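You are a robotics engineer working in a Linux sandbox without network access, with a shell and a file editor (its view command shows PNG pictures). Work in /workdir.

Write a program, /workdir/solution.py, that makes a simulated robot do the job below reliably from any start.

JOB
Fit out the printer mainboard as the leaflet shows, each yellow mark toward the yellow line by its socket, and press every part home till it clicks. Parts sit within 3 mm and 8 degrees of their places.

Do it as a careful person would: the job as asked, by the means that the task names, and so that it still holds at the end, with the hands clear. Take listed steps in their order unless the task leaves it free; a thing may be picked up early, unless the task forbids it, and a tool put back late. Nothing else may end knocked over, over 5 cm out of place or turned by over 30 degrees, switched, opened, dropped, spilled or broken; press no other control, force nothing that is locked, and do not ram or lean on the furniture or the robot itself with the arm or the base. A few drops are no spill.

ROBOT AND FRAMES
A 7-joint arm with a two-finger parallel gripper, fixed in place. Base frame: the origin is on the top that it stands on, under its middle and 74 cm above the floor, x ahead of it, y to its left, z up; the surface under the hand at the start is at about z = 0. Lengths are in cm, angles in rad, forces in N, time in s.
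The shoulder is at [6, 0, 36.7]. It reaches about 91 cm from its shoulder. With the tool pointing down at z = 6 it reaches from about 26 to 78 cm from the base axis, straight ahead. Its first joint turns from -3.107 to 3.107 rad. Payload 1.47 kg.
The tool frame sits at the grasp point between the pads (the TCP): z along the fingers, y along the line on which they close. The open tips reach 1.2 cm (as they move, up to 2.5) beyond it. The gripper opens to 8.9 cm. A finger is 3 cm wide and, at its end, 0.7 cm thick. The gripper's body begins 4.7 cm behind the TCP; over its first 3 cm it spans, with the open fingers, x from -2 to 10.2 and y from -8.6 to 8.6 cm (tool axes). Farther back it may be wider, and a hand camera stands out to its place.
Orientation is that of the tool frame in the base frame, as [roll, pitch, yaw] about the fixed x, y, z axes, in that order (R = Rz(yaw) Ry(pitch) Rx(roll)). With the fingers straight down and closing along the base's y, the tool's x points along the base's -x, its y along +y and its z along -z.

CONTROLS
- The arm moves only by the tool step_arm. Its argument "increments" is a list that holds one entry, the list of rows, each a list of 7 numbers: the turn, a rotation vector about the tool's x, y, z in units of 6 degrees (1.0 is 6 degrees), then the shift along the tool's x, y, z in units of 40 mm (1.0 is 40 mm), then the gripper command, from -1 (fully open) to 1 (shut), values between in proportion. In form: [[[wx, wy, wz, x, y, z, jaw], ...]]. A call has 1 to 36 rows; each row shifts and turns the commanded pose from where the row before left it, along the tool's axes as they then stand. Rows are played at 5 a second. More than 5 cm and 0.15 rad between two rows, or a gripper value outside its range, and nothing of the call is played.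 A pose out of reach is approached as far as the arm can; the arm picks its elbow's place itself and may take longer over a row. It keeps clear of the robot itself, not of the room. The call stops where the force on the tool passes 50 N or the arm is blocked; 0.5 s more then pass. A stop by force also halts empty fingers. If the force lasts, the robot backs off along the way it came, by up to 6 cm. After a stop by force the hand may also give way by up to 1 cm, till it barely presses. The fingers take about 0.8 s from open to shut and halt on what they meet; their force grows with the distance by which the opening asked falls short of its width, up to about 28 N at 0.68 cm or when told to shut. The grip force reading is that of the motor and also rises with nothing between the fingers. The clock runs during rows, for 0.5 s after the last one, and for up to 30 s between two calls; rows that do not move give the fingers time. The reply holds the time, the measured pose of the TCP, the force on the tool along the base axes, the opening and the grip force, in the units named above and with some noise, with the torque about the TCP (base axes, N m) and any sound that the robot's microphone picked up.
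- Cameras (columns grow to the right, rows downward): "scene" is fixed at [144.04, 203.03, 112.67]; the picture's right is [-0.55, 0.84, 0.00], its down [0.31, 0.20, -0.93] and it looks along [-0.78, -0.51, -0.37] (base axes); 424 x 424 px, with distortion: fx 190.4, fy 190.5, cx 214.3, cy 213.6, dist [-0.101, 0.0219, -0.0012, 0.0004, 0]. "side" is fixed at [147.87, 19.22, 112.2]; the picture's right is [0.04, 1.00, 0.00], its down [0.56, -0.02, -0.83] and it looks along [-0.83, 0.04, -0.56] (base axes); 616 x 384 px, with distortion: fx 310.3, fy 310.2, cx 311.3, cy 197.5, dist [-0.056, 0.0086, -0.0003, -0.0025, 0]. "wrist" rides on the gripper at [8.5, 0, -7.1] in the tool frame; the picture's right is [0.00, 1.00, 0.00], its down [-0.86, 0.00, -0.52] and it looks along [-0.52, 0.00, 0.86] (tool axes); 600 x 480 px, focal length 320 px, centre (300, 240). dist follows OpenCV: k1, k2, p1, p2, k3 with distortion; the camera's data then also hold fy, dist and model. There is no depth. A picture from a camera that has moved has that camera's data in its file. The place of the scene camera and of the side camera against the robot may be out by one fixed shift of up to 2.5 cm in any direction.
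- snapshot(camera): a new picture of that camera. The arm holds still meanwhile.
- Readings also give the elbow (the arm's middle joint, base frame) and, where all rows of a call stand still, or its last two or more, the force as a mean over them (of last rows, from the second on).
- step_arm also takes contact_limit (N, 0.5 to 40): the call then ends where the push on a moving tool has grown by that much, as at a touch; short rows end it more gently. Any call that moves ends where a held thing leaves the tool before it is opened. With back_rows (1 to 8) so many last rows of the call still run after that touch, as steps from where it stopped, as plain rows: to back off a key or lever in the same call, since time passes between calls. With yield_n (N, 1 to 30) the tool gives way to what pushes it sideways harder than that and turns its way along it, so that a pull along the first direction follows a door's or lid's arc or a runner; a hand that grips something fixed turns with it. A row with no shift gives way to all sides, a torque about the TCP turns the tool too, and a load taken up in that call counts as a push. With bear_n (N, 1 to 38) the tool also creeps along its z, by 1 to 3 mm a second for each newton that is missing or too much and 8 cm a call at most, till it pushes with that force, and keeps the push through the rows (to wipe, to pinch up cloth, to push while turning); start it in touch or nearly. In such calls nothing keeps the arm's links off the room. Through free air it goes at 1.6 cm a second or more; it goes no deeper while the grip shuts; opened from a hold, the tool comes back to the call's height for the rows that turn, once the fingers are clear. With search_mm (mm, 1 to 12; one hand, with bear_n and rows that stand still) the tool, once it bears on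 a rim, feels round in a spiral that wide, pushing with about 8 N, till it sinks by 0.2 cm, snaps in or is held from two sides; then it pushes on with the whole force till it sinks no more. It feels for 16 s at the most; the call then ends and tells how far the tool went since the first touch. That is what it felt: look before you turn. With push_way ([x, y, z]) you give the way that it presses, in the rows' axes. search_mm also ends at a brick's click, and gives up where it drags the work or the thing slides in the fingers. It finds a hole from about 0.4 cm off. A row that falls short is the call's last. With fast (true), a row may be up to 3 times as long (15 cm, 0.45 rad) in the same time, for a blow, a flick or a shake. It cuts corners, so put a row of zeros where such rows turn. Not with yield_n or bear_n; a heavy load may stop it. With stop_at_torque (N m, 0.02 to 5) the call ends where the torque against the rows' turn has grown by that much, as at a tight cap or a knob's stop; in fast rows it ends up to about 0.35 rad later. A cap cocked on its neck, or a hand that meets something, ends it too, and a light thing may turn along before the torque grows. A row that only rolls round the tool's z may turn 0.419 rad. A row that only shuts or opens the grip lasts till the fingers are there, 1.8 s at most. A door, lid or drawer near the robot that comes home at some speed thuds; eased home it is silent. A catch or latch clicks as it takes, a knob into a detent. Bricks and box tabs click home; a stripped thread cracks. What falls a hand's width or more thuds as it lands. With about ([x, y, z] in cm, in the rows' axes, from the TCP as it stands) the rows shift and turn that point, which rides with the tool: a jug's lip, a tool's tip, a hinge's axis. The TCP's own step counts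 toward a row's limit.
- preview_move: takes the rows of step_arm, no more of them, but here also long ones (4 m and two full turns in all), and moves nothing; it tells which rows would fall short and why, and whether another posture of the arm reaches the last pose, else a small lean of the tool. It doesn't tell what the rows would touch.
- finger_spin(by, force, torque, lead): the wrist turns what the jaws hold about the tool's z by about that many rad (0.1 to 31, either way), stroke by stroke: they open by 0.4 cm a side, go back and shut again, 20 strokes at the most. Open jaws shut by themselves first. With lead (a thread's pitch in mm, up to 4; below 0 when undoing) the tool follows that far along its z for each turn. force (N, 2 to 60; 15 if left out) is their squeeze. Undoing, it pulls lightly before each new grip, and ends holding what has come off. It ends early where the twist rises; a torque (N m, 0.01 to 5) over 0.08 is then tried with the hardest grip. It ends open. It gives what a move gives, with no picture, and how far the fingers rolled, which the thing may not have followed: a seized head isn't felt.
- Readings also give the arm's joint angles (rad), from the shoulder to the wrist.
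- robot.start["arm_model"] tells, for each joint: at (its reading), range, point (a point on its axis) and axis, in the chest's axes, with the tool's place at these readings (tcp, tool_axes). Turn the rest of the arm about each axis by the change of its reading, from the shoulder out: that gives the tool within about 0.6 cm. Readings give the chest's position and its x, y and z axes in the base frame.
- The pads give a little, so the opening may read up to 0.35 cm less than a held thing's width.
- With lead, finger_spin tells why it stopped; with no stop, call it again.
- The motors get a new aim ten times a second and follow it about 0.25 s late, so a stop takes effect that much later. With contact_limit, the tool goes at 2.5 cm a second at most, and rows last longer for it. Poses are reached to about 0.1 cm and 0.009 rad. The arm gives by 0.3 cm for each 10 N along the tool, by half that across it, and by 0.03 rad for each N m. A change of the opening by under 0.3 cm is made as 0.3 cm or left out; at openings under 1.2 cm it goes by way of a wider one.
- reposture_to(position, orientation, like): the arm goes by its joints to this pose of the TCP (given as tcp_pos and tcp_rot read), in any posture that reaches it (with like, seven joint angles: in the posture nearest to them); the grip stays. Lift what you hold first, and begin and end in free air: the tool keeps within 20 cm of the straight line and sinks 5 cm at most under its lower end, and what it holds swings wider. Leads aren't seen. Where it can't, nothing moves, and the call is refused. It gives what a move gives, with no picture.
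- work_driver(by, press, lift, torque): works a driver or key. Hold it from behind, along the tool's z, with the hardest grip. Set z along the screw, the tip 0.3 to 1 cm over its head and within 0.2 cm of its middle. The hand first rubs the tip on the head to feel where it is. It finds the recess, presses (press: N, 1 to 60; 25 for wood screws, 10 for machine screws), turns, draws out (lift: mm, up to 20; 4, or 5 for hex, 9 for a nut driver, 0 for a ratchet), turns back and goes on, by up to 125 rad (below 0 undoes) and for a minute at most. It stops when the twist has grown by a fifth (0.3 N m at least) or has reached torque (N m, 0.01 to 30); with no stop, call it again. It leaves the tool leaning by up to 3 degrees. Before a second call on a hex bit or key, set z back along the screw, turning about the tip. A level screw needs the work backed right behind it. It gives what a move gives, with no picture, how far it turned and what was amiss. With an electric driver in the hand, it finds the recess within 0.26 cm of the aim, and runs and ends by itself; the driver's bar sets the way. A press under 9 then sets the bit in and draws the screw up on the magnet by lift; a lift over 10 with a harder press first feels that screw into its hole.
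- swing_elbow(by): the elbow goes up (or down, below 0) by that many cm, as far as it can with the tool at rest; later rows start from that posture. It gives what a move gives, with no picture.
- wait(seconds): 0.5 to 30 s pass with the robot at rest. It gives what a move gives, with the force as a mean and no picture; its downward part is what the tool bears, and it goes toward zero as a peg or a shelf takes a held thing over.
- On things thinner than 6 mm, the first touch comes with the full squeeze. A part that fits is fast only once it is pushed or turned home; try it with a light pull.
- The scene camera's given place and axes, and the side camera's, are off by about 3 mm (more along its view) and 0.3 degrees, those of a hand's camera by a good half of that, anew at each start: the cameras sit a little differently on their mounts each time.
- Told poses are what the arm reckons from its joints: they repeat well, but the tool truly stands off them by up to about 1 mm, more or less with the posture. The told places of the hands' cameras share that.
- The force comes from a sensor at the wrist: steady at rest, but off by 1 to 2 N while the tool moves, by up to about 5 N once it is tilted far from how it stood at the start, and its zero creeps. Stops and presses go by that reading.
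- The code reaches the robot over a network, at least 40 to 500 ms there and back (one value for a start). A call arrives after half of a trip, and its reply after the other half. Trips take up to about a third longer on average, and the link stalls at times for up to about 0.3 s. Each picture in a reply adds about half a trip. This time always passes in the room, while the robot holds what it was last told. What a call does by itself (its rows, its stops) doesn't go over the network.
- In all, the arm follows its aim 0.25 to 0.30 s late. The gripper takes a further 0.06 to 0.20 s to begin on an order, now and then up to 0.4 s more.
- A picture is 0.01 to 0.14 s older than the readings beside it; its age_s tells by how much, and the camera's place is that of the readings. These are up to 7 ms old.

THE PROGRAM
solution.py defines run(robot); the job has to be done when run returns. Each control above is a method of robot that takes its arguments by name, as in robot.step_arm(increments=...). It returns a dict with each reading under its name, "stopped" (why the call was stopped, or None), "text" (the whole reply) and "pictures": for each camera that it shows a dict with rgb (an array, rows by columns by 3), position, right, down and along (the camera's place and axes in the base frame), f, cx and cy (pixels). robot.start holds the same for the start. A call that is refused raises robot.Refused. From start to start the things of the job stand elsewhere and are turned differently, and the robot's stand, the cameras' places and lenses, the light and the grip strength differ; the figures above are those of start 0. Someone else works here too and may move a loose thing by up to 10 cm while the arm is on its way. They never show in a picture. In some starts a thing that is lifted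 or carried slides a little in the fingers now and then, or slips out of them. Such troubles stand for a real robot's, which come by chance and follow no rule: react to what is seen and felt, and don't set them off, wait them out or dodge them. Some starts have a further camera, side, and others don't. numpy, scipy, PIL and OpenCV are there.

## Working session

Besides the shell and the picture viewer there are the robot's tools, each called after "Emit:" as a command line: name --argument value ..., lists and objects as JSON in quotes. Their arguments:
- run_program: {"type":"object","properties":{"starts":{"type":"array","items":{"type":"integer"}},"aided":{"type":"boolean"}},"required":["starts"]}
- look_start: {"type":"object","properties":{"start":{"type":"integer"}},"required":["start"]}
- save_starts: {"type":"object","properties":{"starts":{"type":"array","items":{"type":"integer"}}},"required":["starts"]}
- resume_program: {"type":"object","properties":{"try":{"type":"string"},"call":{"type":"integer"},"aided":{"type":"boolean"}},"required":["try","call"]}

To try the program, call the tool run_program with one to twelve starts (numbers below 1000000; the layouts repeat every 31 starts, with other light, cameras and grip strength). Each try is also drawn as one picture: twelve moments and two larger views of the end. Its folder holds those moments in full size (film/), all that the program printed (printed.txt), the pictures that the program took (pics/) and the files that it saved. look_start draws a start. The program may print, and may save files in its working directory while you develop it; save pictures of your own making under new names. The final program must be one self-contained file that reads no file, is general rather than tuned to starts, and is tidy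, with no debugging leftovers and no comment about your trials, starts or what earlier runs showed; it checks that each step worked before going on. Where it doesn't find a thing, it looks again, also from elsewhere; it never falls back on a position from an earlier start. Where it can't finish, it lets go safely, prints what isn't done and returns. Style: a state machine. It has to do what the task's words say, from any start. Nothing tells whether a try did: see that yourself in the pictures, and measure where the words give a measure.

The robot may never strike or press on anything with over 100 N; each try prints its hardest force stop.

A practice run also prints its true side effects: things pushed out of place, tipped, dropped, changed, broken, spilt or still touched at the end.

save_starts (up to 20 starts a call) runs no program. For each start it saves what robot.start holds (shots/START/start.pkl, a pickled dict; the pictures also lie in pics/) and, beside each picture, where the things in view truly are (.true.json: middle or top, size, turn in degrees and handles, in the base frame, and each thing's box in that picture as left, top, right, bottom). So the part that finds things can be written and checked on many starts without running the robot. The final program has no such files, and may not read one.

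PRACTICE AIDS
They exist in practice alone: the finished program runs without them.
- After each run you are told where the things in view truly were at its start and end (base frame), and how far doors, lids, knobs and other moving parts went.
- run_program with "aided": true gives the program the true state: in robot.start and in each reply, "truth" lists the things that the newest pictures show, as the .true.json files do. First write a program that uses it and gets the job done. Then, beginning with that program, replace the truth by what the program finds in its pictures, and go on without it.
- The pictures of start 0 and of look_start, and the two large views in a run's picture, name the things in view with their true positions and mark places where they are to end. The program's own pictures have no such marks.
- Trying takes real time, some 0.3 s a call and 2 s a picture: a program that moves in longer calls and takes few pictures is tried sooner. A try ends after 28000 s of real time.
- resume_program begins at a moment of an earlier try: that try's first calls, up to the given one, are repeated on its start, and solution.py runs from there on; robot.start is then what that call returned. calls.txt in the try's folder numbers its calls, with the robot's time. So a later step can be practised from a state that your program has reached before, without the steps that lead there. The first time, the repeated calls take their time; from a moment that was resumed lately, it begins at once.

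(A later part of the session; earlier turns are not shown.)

```bash
cd /workdir && ls -la . src dev && wc -l src/* && ls runs | tail -30
```

```text
.:
total 108
drwxr-xr-x  8 agent agent  4096 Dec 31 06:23 .
drwxr-xr-x 22 root  root   4096 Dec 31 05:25 ..
drwxr-xr-x  2 agent agent  4096 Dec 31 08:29 dev
drwxr-xr-x  2 agent agent  4096 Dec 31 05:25 pics
drwxr-xr-x 31 agent agent  4096 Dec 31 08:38 runs
drwxr-xr-x 33 agent agent  4096 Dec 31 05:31 shots
-rw-r--r--  1 agent agent 76765 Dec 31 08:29 solution.py
drwxr-xr-x  2 agent agent  4096 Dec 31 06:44 src
drwxr-xr-x  3 agent agent  4096 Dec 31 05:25 start0

dev:
total 92
drwxr-xr-x 2 agent agent 4096 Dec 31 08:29 .
drwxr-xr-x 8 agent agent 4096 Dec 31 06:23 ..
-rw-r--r-- 1 agent agent 5008 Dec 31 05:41 ba.py
-rw-r--r-- 1 agent agent 3124 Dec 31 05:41 ba2.py
-rw-r--r-- 1 agent agent 1306 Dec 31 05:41 ba7.pkl
-rw-r--r-- 1 agent agent 2165 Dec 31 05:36 base.py
-rw-r--r-- 1 agent agent  271 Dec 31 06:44 build.py
-rw-r--r-- 1 agent agent 7344 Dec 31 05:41 core.py
-rw-r--r-- 1 agent agent 1950 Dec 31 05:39 crops.py
-rw-r--r-- 1 agent agent  385 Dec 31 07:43 ed.py
-rw-r--r-- 1 agent agent 1397 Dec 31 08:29 h_exp.py
-rw-r--r-- 1 agent agent 4701 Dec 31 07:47 h_log.py
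-rw-r--r-- 1 agent agent 4065 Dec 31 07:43 lib.py
-rw-r--r-- 1 agent agent 3891 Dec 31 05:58 mech.py
-rw-r--r-- 1 agent agent  649 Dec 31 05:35 mont.py
-rw-r--r-- 1 agent agent 1755 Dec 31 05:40 ortho.py
-rw-r--r-- 1 agent agent 1032 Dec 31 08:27 pushes.py
-rw-r--r-- 1 agent agent  980 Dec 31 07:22 seg.py
-rw-r--r-- 1 agent agent  336 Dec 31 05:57 show.py
-rw-r--r-- 1 agent agent 1316 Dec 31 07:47 sum.py

src:
total 92
drwxr-xr-x 2 agent agent  4096 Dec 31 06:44 .
drwxr-xr-x 8 agent agent  4096 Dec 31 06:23 ..
-rw-r--r-- 1 agent agent  2199 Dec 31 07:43 a_head.py
-rw-r--r-- 1 agent agent 13855 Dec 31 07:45 b_model.py
-rw-r--r-- 1 agent agent 16834 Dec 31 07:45 c_vision.py
-rw-r--r-- 1 agent agent  7367 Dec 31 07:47 d_arm.py
-rw-r--r-- 1 agent agent 11786 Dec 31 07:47 e_plan.py
-rw-r--r-- 1 agent agent 23327 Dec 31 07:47 f_job.py
   84 src/a_head.py
  259 src/b_model.py
  323 src/c_vision.py
  159 src/d_arm.py
  218 src/e_plan.py
  462 src/f_job.py
 1505 total
003_start5
004_start0
005_start0
006_start7
007_start7
008_start28
008_start3
008_start5
008_start6
008_start8
008_start9
009_start0
009_start2
009_start28
009_start3
009_start4
010_start31
010_start36
010_start59
011_start1
011_start12
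011_start26
011_start5
011_start6
011_start7
011_start8
011_start9
012_start6
013_start5
```

```bash
cd /workdir && cat src/a_head.py src/b_model.py src/c_vision.py
```

```text
"""Fits out the printer mainboard: each part is found, gripped, set into its socket and pressed home.

Lengths are in cm, angles in rad, forces in N. A pose is a 4 x 4 matrix. The kit's frame lies on
the table under the middle of the mainboard's bay, x along the tray and y toward the driver sockets.
A part's frame lies in the face that rests on its socket, turned as the kit's once it is fitted.
"""
from dataclasses import dataclass, field
from functools import cached_property, lru_cache
from itertools import product

import cv2
import numpy as np
from scipy.spatial.transform import Rotation

UP = np.array([0.0, 0.0, 1.0])
SIDES = (1, -1)


# ---------------------------------------------------------------- geometry

def pose(position=(0, 0, 0), turn=(0, 0, 0)):
    """A pose from a position and a rotation vector or matrix."""
    T = np.eye(4)
    T[:3, :3] = turn if np.ndim(turn) == 2 else Rotation.from_rotvec(np.array(turn)).as_matrix()
    T[:3, 3] = position
    return T


def level(x, y, z, yaw=0.0):
    return pose((x, y, z), (0, 0, yaw))


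def inverse(T):
    return pose(-T[:3, :3].T @ T[:3, 3], T[:3, :3].T)


def apply(T, points):
    return np.asarray(points) @ T[:3, :3].T + T[:3, 3]


def raised(T, height):
    return pose(T[:3, 3] + height * UP, T[:3, :3])


def twist(T):
    """A pose's position and rotation vector, as six numbers."""
    return np.r_[T[:3, 3], Rotation.from_matrix(T[:3, :3]).as_rotvec()]


def heading(T):
    return np.arctan2(T[1, 0], T[0, 0])


def tilt(T):
    """The angle between a frame's z axis and the upright."""
    return np.arccos(np.clip(T[2, 2], -1, 1))


def distance(A, B):
    return np.linalg.norm(A[:3, 3] - B[:3, 3])


def unit(v):
    return v / np.maximum(np.linalg.norm(v, axis=-1, keepdims=True), 1e-9)


def wrap(angle):
    return (angle + np.pi) % (2 * np.pi) - np.pi


def circle(count):
    return np.arange(count) * 2 * np.pi / count


def grid(*ticks):
    return np.stack(np.meshgrid(*ticks, indexing="ij"), -1).reshape(-1, len(ticks))


def cells(count):
    """The middles of about that many equal cells between -1 and 1."""
    count = max(1, round(count))
    return (np.arange(count) + 0.5) / count * 2 - 1


# ---------------------------------------------------------------- what the things look like

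# Hue and its play in degrees, then the ranges of saturation and of brightness.
PAINTS = {
    "table": (0, 180, 0.00, 0.12, 0.36, 0.85),
    "wood": (42, 11, 0.22, 0.50, 0.40, 1.30),
    "foam": (355, 13, 0.24, 0.52, 0.35, 1.00),
    "board": (3, 7, 0.18, 0.76, 0.25, 0.66),
    "black": (0, 180, 0.00, 0.25, 0.04, 0.36),
    "hole": (0, 180, 0.00, 1.00, 0.00, 0.09),
    "steel": (0, 180, 0.00, 0.16, 0.45, 1.30),
    "yellow": (53, 6, 0.50, 0.90, 0.50, 1.30),
    "brass": (44, 9, 0.52, 0.80, 0.30, 1.00),
    "green": (125, 25, 0.30, 0.90, 0.15, 0.90),
    "orange": (22, 7, 0.52, 0.95, 0.45, 1.30),
    "red": (4, 7, 0.55, 0.90, 0.74, 1.30),
    "blue": (208, 13, 0.22, 0.90, 0.36, 1.20),
    "fins": (216, 18, 0.22, 0.95, 0.10, 0.78),
    "navy": (227, 12, 0.22, 0.90, 0.20, 0.80),
    "purple": (274, 18, 0.22, 0.85, 0.15, 0.85),
    "teal": (172, 18, 0.20, 0.90, 0.20, 0.85),
    "mixed": (0, 180, 0.00, 1.00, 0.00, 1.30),      # fine pins and lettering, which tell nothing
}
PAINT = {name: index for index, name in enumerate(PAINTS)}
TABLE_RGB, WOOD_RED, BOARD_RED = np.array([160, 160, 157]), 207, 152


def box(paint, x, y, length, width, foot, top):
    return PAINT[paint], False, (x, y, (foot + top) / 2), (length / 2, width / 2, (top - foot) / 2)


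def disc(paint, x, y, width, foot, top):
    return PAINT[paint], True, (x, y, (foot + top) / 2), (width / 2, width / 2, (top - foot) / 2)


class Shape:
    """A rigid thing made of painted boxes and upright cylinders."""

    BEARINGS = unit(np.array([p for p in grid(*[range(-2, 3)] * 3) if abs(p).max() == 2]))

    def __init__(self, blocks, grain=0.1):
        self.blocks = blocks
        self.paint, self.round, self.middle, self.half = (np.array(c) for c in zip(*blocks))
        self.corners = self.middle[:, None] + self.half[:, None] * grid(SIDES, SIDES, SIDES)
        self.low, self.high = self.corners.min((0, 1)), self.corners.max((0, 1))
        self.centre = (self.low + self.high) / 2
        self.radius = np.linalg.norm(self.high - self.centre)
        self.grain = grain

    @cached_property
    def surface(self):
        """Points all over the outside, each with its normal, its paint and its share of area."""
        patches = []
        for paint, is_round, middle, half in zip(self.paint, self.round, self.middle, self.half):
            ticks = [cells(2 * h / self.grain) for h in half]
            faces = []
            for axis, side in product([2] if is_round else range(3), SIDES):
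                spots = grid(*[[side] if i == axis else ticks[i] for i in range(3)])
                area = 4 * half.prod() / half[axis] / len(spots)
                spots = spots[np.hypot(*spots.T[:2]) < (1 if is_round else 2)]
                faces.append((spots, spots * np.eye(3)[axis], area))
            if is_round:
                around, height = grid(circle(round(6.3 * half[0] / self.grain) + 1), ticks[2]).T
                spots = np.column_stack([np.cos(around), np.sin(around), height])
                faces.append((spots, spots * (1, 1, 0), 4 * np.pi * half[0] * half[2] / len(spots)))
            patches += [(middle + half * spots, normals, [paint] * len(spots), [area] * len(spots))
                        for spots, normals, area in faces]
        points, normals, paints, areas = (np.concatenate(c) for c in zip(*patches))
        off = np.abs((points + 0.005 * normals)[:, None] - self.middle) / self.half
        buried = ((off.max(2) < 1) & (~self.round | (np.hypot(off[..., 0], off[..., 1]) < 1))).any(1)
        return points[~buried], normals[~buried], paints[~buried], areas[~buried]

    @cached_property
    def probes(self):
        """Some surface points, their paints, and the area that each shows from each bearing."""
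        points, normals, paints, areas = self.surface
        areas = areas * (paints != PAINT["mixed"])
        count = int(300 + 100 * self.radius)
        shares = (np.arange(count) + np.random.default_rng(0).random(count)) / count
        chosen = np.searchsorted(np.cumsum(areas) / areas.sum(), shares)
        points, normals, shown = points[chosen], normals[chosen], []
        for bearing in self.BEARINGS:
            eye = self.centre + 200 * bearing
            unhidden = self.cast(eye, points - eye)[0] > 0.9999
            shown.append(unhidden * np.maximum(normals @ bearing, 0) * areas.sum() / count)
        return points.astype(np.float32), paints[chosen], np.array(shown, np.float32)

    @cached_property
    def rims(self):
        """Points along the blocks' edges, each with the edge's direction."""
        points, tangents = [], []
        for is_round, middle, half in zip(self.round, self.middle, self.half):
            levels = SIDES if half[2] > 0.03 else (1,)
            if is_round:
                around, height = grid(circle(int(4 + 35 * half[0])), levels).T
                points.append(middle + half * np.column_stack([np.cos(around), np.sin(around), height]))
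                tangents.append(np.column_stack([-np.sin(around), np.cos(around), 0 * around]))
                continue
            for axis in np.flatnonzero(half > 0.07):
                ticks = [SIDES, SIDES, levels]
                ticks[axis] = 0.9 * cells(min(2 * half[axis] / (0.1 + self.grain / 2), 40))
                points.append(middle + half * grid(*ticks))
                tangents.append(np.tile(np.eye(3)[axis], (len(points[-1]), 1)))
        return np.vstack(points), np.vstack(tangents)

    def edges(self, eye):
        """The rims, and the cylinders' outlines as they are seen from eye."""
        points, tangents = ([column] for column in self.rims)
        for k in np.flatnonzero(self.round & (self.half[:, 2] > 0.2)):
            x, y = eye[:2] - self.middle[k, :2]
            spread = np.arccos(self.half[k, 0] / max(np.hypot(x, y), self.half[k, 0]))
            around, height = grid(np.arctan2(y, x) + spread * np.array(SIDES), 0.9 * cells(8)).T
            outline = np.column_stack([np.cos(around), np.sin(around), height])
            points.append(self.middle[k] + self.half[k] * outline)
            tangents.append(np.tile(UP, (len(around), 1)))
        return np.vstack(points), np.vstack(tangents)

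    def meet(self, k, eye, rays):
        """After how many of their lengths the rays (x, y and z arrays) meet block k, else inf."""
        middle, half = (self.middle[k] - eye).tolist(), self.half[k].tolist()
        slabs = [(middle[i] / rays[i], half[i] / np.abs(rays[i]))
                 for i in ([2] if self.round[k] else range(3))]
        if self.round[k]:
            flat = rays[0] ** 2 + rays[1] ** 2
            closest = (middle[0] * rays[0] + middle[1] * rays[1]) / flat
            room = half[0] ** 2 - sum((closest * rays[i] - middle[i]) ** 2 for i in (0, 1))
            slabs.append((closest, np.sign(room) * np.sqrt(np.abs(room) / flat)))
        near = np.max([mid - span for mid, span in slabs], 0)
        far = np.min([mid + span for mid, span in slabs], 0)
        return np.where((near < far) & (near > 0), near, np.inf)

    def cast(self, eye, rays):
        """Where the rays first meet the shape, and which paint they meet."""
        rays = np.ascontiguousarray(rays.T) + 1e-12
        depths = np.array([self.meet(k, eye, rays) for k in range(len(self.paint))])
        return depths.min(0), self.paint[depths.argmin(0)]


WOOD_TOP, BOARD_TOP, FOAM_TOP, SEAT = 1.4, 2.5, 2.43, 3.38


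def module(paint, length, width, pins, fittings):
    """A small circuit board on two rows of pins; pins gives one row's x, y, length and width."""
    x, y, dx, dy = pins
    rows = [box("mixed", side * x, side * y, dx, dy, -0.6, 0) for side in SIDES]
    rows += [box("black", side * x, side * y, dx + 0.18, dy + 0.18, 0, 0.21) for side in SIDES]
    return Shape([box(paint, 0, 0, length, width, 0.21, 0.37)] + rows + fittings)


def fuse(paint):
    blades = [box("steel", 0, side * 0.46, 0.07, 0.52, -0.55, 0) for side in SIDES]
    return Shape([box(paint, 0, 0, 0.46, 1.8, 0, 1.08), box(paint, 0, 0, 0.56, 1.88, 1.08, 1.28),
                  box("mixed", 0, 0, 0.4, 0.6, 1.28, 1.29)] + blades)


@dataclass(eq=False)
class Kind:
    name: str
    shape: Shape
    paint: str              # the paint by which it is spotted
    sockets: list           # x and y on the kit
    foam: tuple             # length and width of the foam pad that it comes in
    crown: tuple            # where to press on it
    turns: int = 1          # in how many ways round it fits
    stands: bool = True     # whether it stands upright on a flat top
    seat: float = SEAT
    stroke: float = 0.6     # how far it sinks from the socket's mouth till it is home


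# In the leaflet's order.
KINDS = [
    Kind("relay", Shape([box("orange", 0, 0, 1.53, 1.87, 0, 1.53)] + [
        box("brass", a * 0.5, b * 0.25, 0.08, 0.28, -0.55, 0) for a, b in product(SIDES, SIDES)]),
        "orange", [(-5.8, 4.4)], (2.38, 2.38), (0, 0, 1.53), turns=2, stroke=0.55),
    Kind("stepper driver", module("steel", 1.51, 2.02, (0.63, 0, 0.07, 1.84), [
        box("yellow", 0, -0.71, 0.83, 0.46, 0.37, 0.54), box("fins", 0, 0.28, 0.93, 1.25, 0.37, 0.64)] + [
        box("fins", 0, 0.28 + 0.285 * k, 0.93, 0.11, 0.64, 1.54) for k in range(-2, 3)]),
        "fins", [(-2.4 + 2.8 * k, 4.6) for k in range(5)], (2.38, 2.88), (0, 0.1, 1.54)),
    Kind("radio module", module("teal", 2.79, 1.64, (0, 0.63, 1.4, 0.07), [
        box("steel", -0.4, 0, 1.44, 1.01, 0.37, 0.95), box("yellow", 1.06, 0, 0.62, 1.31, 0.37, 0.39)]),
        "teal", [(7.4, 0)], (2.49, 2.39), (-0.1, 0, 0.95)),
    Kind("processor module", module("purple", 4.56, 1.78, (0, 0.76, 3.65, 0.07), [
        box("black", 0.49, 0, 1.97, 1.14, 0.37, 1.16), box("steel", -1.96, 0, 0.73, 0.72, 0.37, 0.84),
        box("yellow", -1.96, 0, 0.57, 0.72, 0.84, 0.86)] + [
        box("steel", 0, side * 0.76, 3.8, 0.12, 0.37, 0.39) for side in SIDES]),
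        "purple", [(0.2, 0)], (4.78, 2.61), (0.1, 0, 1.16)),
    Kind("blue fuse", fuse("blue"), "blue", [(-5.8, -4.4)], (2.38, 2.38), (0, 0, 1.3),
         turns=2, stands=False, stroke=0.55),
    Kind("red fuse", fuse("red"), "red", [(-5.8, 0)], (2.38, 2.38), (0, 0, 1.3),
         turns=2, stands=False, stroke=0.55),
    Kind("menu wheel", Shape([
        disc("black", 0, 0, 1.8, 0, 1.48), disc("steel", 0, 0, 1.41, 1.48, 1.52),
        disc("hole", 0, 0, 0.7, -0.01, 0)]),
        "black", [(7.8, -4.4)], None, (0, 0, 1.52), turns=24, seat=3.2, stroke=1.0),
    Kind("screen module", module("navy", 5.37, 2.95, (0, 1.02, 1.4, 0.07), [
        box("black", 0, 0.34, 4.94, 2.23, 0.37, 0.9), box("yellow", 0, -1.28, 4.64, 0.33, 0.37, 0.39)]),
        "black", [(0.8, -4.6)], (2.48, 3.15), (0, 0, 0.9)),
    Kind("terminal plug", Shape([
        box("green", 0, 0, 1.18, 1.46, 0, 1.67), box("yellow", -0.44, 0, 0.3, 1.38, 1.67, 1.69)] + [
        block for y in (0.38, -0.38) for block in (
            disc("steel", 0.14, y, 0.53, 1.67, 1.69), box("black", -0.59, y, 0.02, 0.52, 0.35, 1.0),
            box("steel", 0, 0.85 * y, 0.08, 0.4, -0.55, 0))]),
        "green", [(-9.4, 4.4), (-9.4, 0), (-9.4, -4.4)], (2.38, 2.38), (0, 0, 1.69),
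        stands=False, stroke=0.55),
]


def mainboard_shape():
    blocks = [box("table", 0, 0, 22, 14, WOOD_TOP, 1.65),
              box("board", 0, 0, 21.56, 13.55, BOARD_TOP - 0.16, BOARD_TOP),
              box("steel", 7.8, -4.4, 1.25, 1.25, BOARD_TOP, 3.17), disc("steel", 7.8, -4.4, 0.6, 3.17, 4.15)]
    housings = {  # paint, length and width; the yellow line's offset, length and width
        "relay": ("black", 1.74, 1.41, None),
        "stepper driver": ("black", 2.02, 2.52, (0, -1.7, 1.42, 0.42)),
        "radio module": ("black", 2.14, 2.02, (1.91, 0, 0.42, 1.63)),
        "processor module": ("black", 4.43, 2.26, (-2.8, 0, 0.42, 1.82)),
        "blue fuse": ("black", 0.74, 2.05, None),
        "red fuse": ("black", 0.74, 2.05, None),
        "screen module": ("black", 2.14, 2.77, (0, -1.86, 4.43, 0.42)),
        "terminal plug": ("green", 1.21, 1.71, (-1.06, 0, 0.42, 1.42))}
    for kind in KINDS:
        for x, y in kind.sockets if kind.name in housings else ():
            paint, length, width, line = housings[kind.name]
            blocks.append(box(paint, x, y, length, width, BOARD_TOP, SEAT))
            if line:
                blocks.append(box("yellow", x + line[0], y + line[1], *line[2:], BOARD_TOP, 2.51))
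            if kind.name == "stepper driver":
                blocks.append(disc("steel", x + 1.355, 2.7, 0.43, BOARD_TOP, 2.77))
    screws = [disc("steel", a * 10.33, b * 6.33, 0.45, BOARD_TOP, 2.67) for a, b in product(SIDES, SIDES)]
    return Shape(blocks + screws, grain=0.4)


# The mainboard lies with some play between corner blocks on the tray.
< truncated lines 318-387 >
...   def project(self, points):
        """Pixels and depths of points given in the camera's frame."""
        depth = np.maximum(points[..., 2], 0.1)
        return points[..., :2] / depth[..., None] * self.focal + self.centre, depth

    def rays(self, pixels):
        """In the camera's frame, each with a depth of one."""
        return np.insert((pixels - self.centre) / self.focal, 2, 1, axis=-1)

    def render(self, scene):
        """The depth and the paint that the scene, on its table, gives each pixel."""
        rays = self.rays(np.dstack(np.meshgrid(*map(np.arange, self.size)))).astype(np.float32)
        depth = self.camera[2, 3] / np.maximum(rays @ -self.camera[2, :3], 0.01)
        paint = np.full(depth.shape, PAINT["table"])
        for shape, T in scene:
            seen = inverse(self.camera) @ T
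            eye = inverse(seen)[:3, 3]
            pixels = self.project(apply(seen, shape.corners))[0].clip(-1, self.size).astype(int)
            for k, (low, high) in enumerate(zip(pixels.min(1).clip(0), pixels.max(1) + 1)):
                window = np.s_[low[1]:high[1], low[0]:high[0]]
                met = shape.meet(k, eye, np.moveaxis(rays[window] @ seen[:3, :3], -1, 0) + 1e-12)
                paint[window][met < depth[window]] = shape.paint[k]
                depth[window] = np.minimum(depth[window], met)
        return depth, paint

    def greying(self):
        """The gains for red, green and blue that make the table top a middle grey."""
        rgb = self.rgb[::4, ::4].reshape(-1, 3)
        gains = np.ones(3)
        for most in (0.3, 0.15, 0.1):
            grey = (np.ptp(rgb * gains, axis=1) < most * rgb.max(1)) & (rgb.min(1) > 70) & (rgb.max(1) < 252)
            if grey.any():
                gains = TABLE_RGB / np.median(rgb[grey], 0)
        return gains

    def balance(self, scene):
        """Takes exposure and soft shadows out, going by the wood and the board."""
        paint = self.render(scene + [self.hand])[1]
        red, blue = self.rgb[..., 0], self.rgb[..., 2]
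        wood, board = ((red > 1.2 * blue + 10) & (paint == PAINT[name]) for name in ("wood", "board"))
        due, seen = WOOD_RED * wood + BOARD_RED * board, red * (wood | board)
        overall = (due.mean() + 0.5) / (seen.mean() + 0.5)
        due, seen = (cv2.blur(cv2.blur(image.astype(np.float32), (81, 81)), (81, 81)) + 10
                     for image in (due, overall * seen))
        self.rgb *= overall * (due / seen).clip(0.75, 1.4)[..., None]

    def expect(self, scene, likeness=IN_LIGHT):
        """Notes how well the known scene accounts for each pixel."""
        self.scene, self.likeness = scene + [self.hand], likeness
        self.depth, paint = self.render(self.scene)
        self.code = colour_code(self.rgb)
        self.known = likeness[paint, self.code]

    def spots(self, paint, height, least, most):
        """The middles of unexplained patches of a paint, with areas between least and most.

        A patch is taken to lie that high over what is behind it.
        """
        patches = (self.likeness[PAINT[paint]][self.code] - self.known > 0.4).astype(np.uint8)
        patches = cv2.morphologyEx(patches, cv2.MORPH_OPEN, np.ones((3, 3)))
        patches = cv2.morphologyEx(patches, cv2.MORPH_CLOSE, np.ones((5, 5)))
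        stats, middles = cv2.connectedComponentsWithStats(patches)[2:]
        spots = []
        for count, (x, y) in zip(stats[1:, cv2.CC_STAT_AREA], middles[1:]):
            ray = self.camera[:3, :3] @ self.rays(np.array([x, y]))
            depth = self.depth[int(y), int(x)] + height / min(ray[2], -0.01)
            area = count * (depth / self.focal) ** 2
            if least < area < most and depth < 120:
                spots.append((area, self.camera[:3, 3] + depth * ray))
        return spots

    def evidence(self, shape, turns, places):
        """For many poses of a shape, the areas that it newly explains, that match, and that show."""
        points, paints, shown = shape.probes
        R, eye = self.camera[:3, :3], self.camera[:3, 3]
        bearing = np.einsum("ni,nij->nj", eye - places, turns)
        seen = (R.T @ turns).astype(np.float32) @ points.T + ((places - eye) @ R).astype(np.float32)[..., None]
        depth = np.maximum(seen[:, 2], 0.1)
        x, y = ((seen[:, i] / depth * self.focal + float(self.centre[i] + 0.5)).astype(np.int32) for i in (0, 1))
        inside = (x >= 0) & (x < self.size[0]) & (y >= 0) & (y < self.size[1])
        pixel = (y * self.size[0] + x) * inside
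        area = shown[(bearing @ Shape.BEARINGS.T).argmax(1)] * (inside & (depth < self.depth.take(pixel) + 0.25))
        like = self.likeness.take(paints * self.likeness.shape[1] + self.code.take(pixel))
        return (area * (like - self.known.take(pixel))).sum(1), (area * like).sum(1), area.sum(1)

    def outline(self, shape, T):
        """The shape's visible edges between two paints: points, directions, and the paints."""
        seen = inverse(self.camera) @ T
        points, tangents = shape.edges(inverse(seen)[:3, 3])
        at, own = self.project(apply(seen, points))
        inside = ((at > 4) & (at < self.size - 5)).all(1)
        points, tangents, at, own = points[inside], tangents[inside], at[inside], own[inside]
        across = unit(self.project(apply(seen, points + 0.01 * tangents))[0] - at)[:, ::-1] * SIDES
        rays = self.rays(np.vstack([at + step * across for step in (-0.1, 0.1, -1.8, 1.8)]))
        depth, paint = np.full(len(rays), np.inf), np.full(len(rays), PAINT["table"])
        for other, place in self.scene + [(shape, T)]:
            camera = inverse(place) @ self.camera
            local, towards = rays @ camera[:3, :3].T, other.centre - camera[:3, 3]
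            near = np.flatnonzero(towards @ towards - (unit(local) @ towards) ** 2 < other.radius ** 2)
            met, painted = other.cast(camera[:3, 3], local[near])
            first = met < depth[near]
            depth[near[first]], paint[near[first]] = met[first], painted[first]
        depth, paint = depth.reshape(4, -1), paint.reshape(4, -1)
        keep = (np.abs(depth[:2].min(0) - own) < 0.06) & (paint[0] != paint[1])
        keep &= ((paint[:2] == paint[2:]) & (paint[:2] != PAINT["mixed"])).all(0)
        return points[keep], tangents[keep], paint[:2, keep]

    def trace(self, outline, T, reach):
        """Seeks each point of an outline within reach pixels: where it is, its normal, its weight."""
        points, tangents, paint = outline
        seen = inverse(self.camera) @ T
        at = self.project(apply(seen, points))[0]
        along = unit(self.project(apply(seen, points + 0.01 * tangents))[0] - at)
        across = along[:, ::-1] * SIDES
        steps = np.arange(-reach - 2, reach + 2.1, 0.5)
        line = at[:, None] + steps[:, None] * across[:, None]
        colour = sum(sample(self.rgb, line + step * along[:, None]) for step in (-1, 0, 1)) / 3
        before, after = self.likeness[paint[..., None], colour_code(colour)]
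        slope = np.linalg.norm(colour[:, 4:-2] - colour[:, 2:-4], axis=2)
        left, peak, right = slope[:, :-2], slope[:, 1:-1], slope[:, 2:]
        suits = (0.2 + before[:, :-8]) * (0.2 + after[:, 8:]) * peak / (peak + 15)
        suits *= (peak >= left) & (peak > right) & (peak > 5)
        best = np.arange(len(at)), (suits * np.exp(-(steps[4:-4] / reach) ** 2)).argmax(1)
        bend = np.maximum(2 * peak[best] - left[best] - right[best], 1e-3)
        shift = steps[4:-4][best[1]] + (0.25 * (right[best] - left[best]) / bend).clip(-0.5, 0.5)
        return at + shift[:, None] * across, across, suits[best]


def solve(misses, weights, start, play, reach):
    """The values near start, and within about play of zero, at which the edges' misses are least."""
    now = misses(start)
    slopes = np.column_stack([(misses(start + 1e-5 * e) - now) / 1e-5 for e in np.eye(len(start))])
    step = np.zeros(len(start))
    for _ in range(6):
        trust = weights / (1 + ((now + slopes @ step) / max(0.5, reach / 5)) ** 2) / max(2, reach / 2) ** 2
        step = -np.linalg.solve(slopes.T * trust @ slopes + np.diag(play ** -2.0),
                                slopes.T @ (trust * now) + start / play ** 2)
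    return start + step, now + slopes @ step


def fit(shape, guess, views, play, reaches=(6, 4, 3, 2), mount_play=()):
    """Lays a shape's edges on those in the views.

    play is how far it may shift along and turn about its own axes. Returns its pose and the share
    of its edges that were found. With mount_play the views' cameras are corrected as well.
    """
    play = np.r_[play, mount_play]
    values, share = np.zeros(len(play)), 0.0
    cameras = {view: view.camera for view in views}

    def placed(v):
        return guess @ pose(v[:3], v[3:6])

    def camera(view, v):
        return cameras[view] @ pose(v[6:9], v[9:]) if mount_play else view.camera

    def misses(v):
        return np.concatenate([
            ((view.project(apply(inverse(camera(view, v)) @ placed(v), points))[0] - found) * across).sum(1)
            for view, points, found, across, _ in traces])

    for reach in reaches:
        outlines = [(view, view.outline(shape, placed(values))) for view in views]
        traces = [(view, outline[0], *view.trace(outline, placed(values), reach))
                  for view, outline in outlines if len(outline[0]) > 4]
        if not traces:
            return guess, 0.0
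        weights = np.concatenate([trace[-1] for trace in traces])
        values, left = solve(misses, weights, values, play, reach)
        share = np.mean((np.abs(left) < 1.2) & (weights > 0.1))
        for view in views:
            view.camera = camera(view, values)
    return placed(values), share


def search(shape, guesses, views, shift, turn, axes=np.eye(3), count=4):
    """The few poses near the guesses for which the colours speak most, the best first.

    shift and turn give the first scatter along and about the axes; it narrows round by round.
    """
    random = np.random.default_rng(0)
    turns, places = np.array([T[:3, :3] for T in guesses]), np.array([apply(T, shape.centre) for T in guesses])
    for scale, keep in zip(0.72 ** np.arange(9), (60, 40, 30, 20, 14, 10, 8, 6, count)):
        brood = int(np.clip(1500 / len(turns), 6, 60))
        noise = scale * random.normal(size=(len(turns), brood, 6))
        noise[:, 0] = 0
        noise = noise.reshape(-1, 6)
        turns = Rotation.from_rotvec(noise[:, 3:] * turn @ axes.T).as_matrix() @ turns.repeat(brood, 0)
        places = places.repeat(brood, 0) + noise[:, :3] * shift @ axes.T
        gain = sum(view.evidence(shape, turns, places - turns @ shape.centre)[0] for view in views)
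        best = gain.reshape(-1, brood).argmax(1) + np.arange(0, len(gain), brood)
        best = best[np.argsort(-gain[best])[:keep]]
        turns, places = turns[best], places[best]
    return [pose(place - R @ shape.centre, R) for R, place in zip(turns, places)]


@dataclass
class Sighting:
    place: np.ndarray
    edges: float            # share of the edges that were found
    colours: float          # share of the area whose colours match
    gain: float             # area that only this thing explains

    @property
    def sure(self):
        return self.edges > 0.6 and self.colours > 0.3 and self.gain > 0.2

    @property
    def merit(self):
        return self.gain * self.edges


def sight(shape, guess, views, play, reaches=(6, 4, 3, 2)):
    """Fits a shape to the views and tells how well it suits them."""
    T, edges = fit(shape, guess, views, play, reaches)
    gain, match, area = sum(np.ravel(view.evidence(shape, T[None, :3, :3], T[None, :3, 3])) for view in views)
    return Sighting(T, edges, match / max(area, 0.3), gain)


def merged(spots, apart=1.2):
    """The spots' points, the largest first, without those that lie beside a larger one."""
    points = []
    for _, point in sorted(spots, key=lambda spot: -spot[0]):
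        if all(np.linalg.norm(point - other) > apart for other in points):
            points.append(point)
    return points


def find_kit(view):
    """The likeliest pose of the kit in a view from high up, if there is one."""
    view.expect([])
    guesses = [level(x, y, 0, yaw) for x, y, _ in merged(view.spots("board", BOARD_TOP, 40, 600))[:4]
               for yaw in circle(16)]
    if not guesses:
        return None
    sightings = [sight(KIT, guess, [view], (1, 1, 0.2, 0.003, 0.003, 0.05))
                 for guess in search(KIT, guesses, [view], (2, 2, 0), (0, 0, 0.15))]
    return max(sightings, key=lambda sighting: sighting.merit)


def find_packed(kind, views):
    """The poses of the parts of one kind that stand in their foam pads."""
    packed = Shape(kind.shape.blocks + foam_shape(kind).blocks)
    spots = merged([spot for view in views for spot in view.spots(kind.paint, 1.8, 0.2, 22)])
    sightings, places = [], []
    for x, y, _ in spots[:12]:
        guesses = [level(x, y, FOAM_TOP, yaw) for yaw in circle(12)]
        sightings += [sight(packed, guess, views, (0.3, 0.3, 0.03, 0.003, 0.003, 0.1), (4, 2))
                      for guess in search(packed, guesses, views, (0.5, 0.5, 0), (0, 0, 0.2), count=2)]
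    for sighting in sorted(sightings, key=lambda sighting: -sighting.merit):
        if sighting.sure and all(distance(sighting.place, place) > 2 for place in places):
            places.append(sighting.place)
    return places[:len(kind.sockets)]


LYING = [pose(turn=np.pi / 2 * np.array(axis)) for axis in ((0, 1, 0), (0, -1, 0), (1, 0, 0), (-1, 0, 0))]


def settled(shape, T):
    """The pose turned about the shape's centre till its steepest axis is upright, and that axis."""
    k = np.abs(T[2, :3]).argmax()
    turn = Rotation.align_vectors(UP * np.sign(T[2, k]), T[:3, k])[0].as_matrix()
    return pose(apply(T, shape.centre), turn @ T[:3, :3]) @ pose(-shape.centre), k


def find_loose(shape, point, views, likely=()):
    """The likeliest pose of a shape that lies near a point, any way up; level poses are favoured."""
    faces = [np.eye(4), pose(turn=(np.pi, 0, 0))] + LYING
    turns = [level(0, 0, 0, yaw) @ face for yaw in circle(18) for face in faces]
    turns += [pose(turn=R) for R in Rotation.random(140, random_state=0).as_matrix()]
    for shift, turn in ((0.5, 0.15), (0.2, 0.25)):
        guesses = [pose(point) @ T @ pose(-shape.centre) for T in turns]
        found = search(shape, guesses, views, shift, turn, count=6)
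        point = apply(found[0], shape.centre)
    found += [T for T in likely if np.linalg.norm(apply(T, shape.centre) - point) < 0.8]
    free = [sight(shape, guess, views, (0.3, 0.3, 0.3, 0.2, 0.2, 0.2)) for guess in found]
    flat = [sight(shape, T, views, np.r_[0.2, 0.2, 0.2, 0.002 + 0.1 * np.eye(3)[k]], (4, 3, 2))
            for T, k in (settled(shape, seen.place) for seen in free)]
    free, flat = (max(sightings, key=lambda seen: seen.merit) for sightings in (free, flat))
    return flat if flat.merit > 0.92 * free.merit else free
```

```bash
cd /workdir && sed -n 220,259p src/b_model.py && sed -n 1,75p src/c_vision.py
```

```text
        "terminal plug": ("green", 1.21, 1.71, (-1.06, 0, 0.42, 1.42))}
    for kind in KINDS:
        for x, y in kind.sockets if kind.name in housings else ():
            paint, length, width, line = housings[kind.name]
            blocks.append(box(paint, x, y, length, width, BOARD_TOP, SEAT))
            if line:
                blocks.append(box("yellow", x + line[0], y + line[1], *line[2:], BOARD_TOP, 2.51))
            if kind.name == "stepper driver":
                blocks.append(disc("steel", x + 1.355, 2.7, 0.43, BOARD_TOP, 2.77))
    screws = [disc("steel", a * 10.33, b * 6.33, 0.45, BOARD_TOP, 2.67) for a, b in product(SIDES, SIDES)]
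    return Shape(blocks + screws, grain=0.4)


# The mainboard lies with some play between corner blocks on the tray.
MAINBOARD = mainboard_shape()
TRAY = Shape([box("wood", 0, 1.5, 62, 22, 0, WOOD_TOP)] + [
    box("wood", a * x, b * y, length, width, WOOD_TOP, BOARD_TOP) for a, b in product(SIDES, SIDES)
    for x, y, length, width in ((11.55, 6.65, 0.7, 2.5), (10.3, 7.55, 1.8, 0.7))], grain=0.4)
KIT = Shape(TRAY.blocks + MAINBOARD.blocks, grain=0.4)


@lru_cache(None)
def foam_shape(kind):
    return Shape([box("foam", 0, 0, *kind.foam, WOOD_TOP - FOAM_TOP, 0)])


def fingertip(opening):
    """How far the fingers reach beyond the TCP."""
    return np.sqrt(5.3 ** 2 - (opening / 2 - 1) ** 2) - 2.75


def hand_shape(opening):
    """The fingers and their knuckles in the tool frame, as far as they hide things."""
    tip, inner = fingertip(opening), opening / 2
    return Shape([block for side in SIDES for block in (
        box("black", 0, side * (inner + 0.55), 3, 1.2, tip - 5, tip),
        box("black", 0, side * (inner + 1.3), 3.4, 2.4, tip - 8, tip - 3.8),
        box("black", 0, side * (inner + 2.2), 3.4, 4.2, tip - 9, tip - 5.4))])


# ---------------------------------------------------------------- seeing

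def likeness_table(shade):
    """How like each paint (0 to 1) every colour of a 64 x 64 x 64 cube is, if shade may dim it."""
    rgb = (grid(*[np.arange(64)] * 3) + 0.5) * 5 / 255
    hue, saturation, value = cv2.cvtColor(rgb[None].astype(np.float32), cv2.COLOR_RGB2HSV)[0].T
    table = []
    for own, play, pale, rich, dark, light in PAINTS.values():
        misfit = (((hue - own + 180) % 360 - 180) / (play + 0.5 / (saturation * value + 0.01))) ** 4
        misfit *= play < 180
        misfit += ((saturation - saturation.clip(pale, rich)) / (0.05 + 0.012 / value)) ** 2
        misfit += (np.log(value / value.clip(shade * dark, light)) / 0.15) ** 2
        table.append(np.exp(-misfit / 2))
    return np.array(table, np.float32)


IN_LIGHT, IN_SHADE = likeness_table(1), likeness_table(0.4)


def sample(image, pixels):
    x, y = np.moveaxis(pixels.astype(np.float32), -1, 0)
    return cv2.remap(image, x, y, cv2.INTER_LINEAR, borderMode=cv2.BORDER_REPLICATE)


def colour_code(rgb):
    return np.minimum(rgb // 5, 63).astype(np.int32) @ np.array([4096, 64, 1], np.int32)


def camera_pose(picture):
    axes = np.column_stack([picture[name] for name in ("right", "down", "along")])
    return pose(picture["position"], Rotation.from_matrix(axes).as_matrix())


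class View:
    """A picture from the wrist camera. A scene is a list of shapes with their poses."""

    def __init__(self, picture, tool, mount, opening):
        self.rgb = cv2.GaussianBlur(np.asarray(picture["rgb"], np.float32), (0, 0), 0.7)
        self.tool, self.camera, self.hand = tool, tool @ mount, (hand_shape(opening), tool)
        self.focal = picture["f"]
        self.centre = np.array([picture["cx"], picture["cy"]]) - 0.5
        self.size = np.array(self.rgb.shape[1::-1])

    def project(self, points):
        """Pixels and depths of points given in the camera's frame."""
        depth = np.maximum(points[..., 2], 0.1)
        return points[..., :2] / depth[..., None] * self.focal + self.centre, depth

    def rays(self, pixels):
        """In the camera's frame, each with a depth of one."""
        return np.insert((pixels - self.centre) / self.focal, 2, 1, axis=-1)

    def render(self, scene):
        """The depth and the paint that the scene, on its table, gives each pixel."""
        rays = self.rays(np.dstack(np.meshgrid(*map(np.arange, self.size)))).astype(np.float32)
        depth = self.camera[2, 3] / np.maximum(rays @ -self.camera[2, :3], 0.01)
        paint = np.full(depth.shape, PAINT["table"])
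        for shape, T in scene:
            seen = inverse(self.camera) @ T
            eye = inverse(seen)[:3, 3]
            pixels = self.project(apply(seen, shape.corners))[0].clip(-1, self.size).astype(int)
            for k, (low, high) in enumerate(zip(pixels.min(1).clip(0), pixels.max(1) + 1)):
                window = np.s_[low[1]:high[1], low[0]:high[0]]
                met = shape.meet(k, eye, np.moveaxis(rays[window] @ seen[:3, :3], -1, 0) + 1e-12)
                paint[window][met < depth[window]] = shape.paint[k]
                depth[window] = np.minimum(depth[window], met)
        return depth, paint

    def greying(self):
        """The gains for red, green and blue that make the table top a middle grey."""
        rgb = self.rgb[::4, ::4].reshape(-1, 3)
        gains = np.ones(3)
        for most in (0.3, 0.15, 0.1):
            grey = (np.ptp(rgb * gains, axis=1) < most * rgb.max(1)) & (rgb.min(1) > 70) & (rgb.max(1) < 252)
            if grey.any():
```

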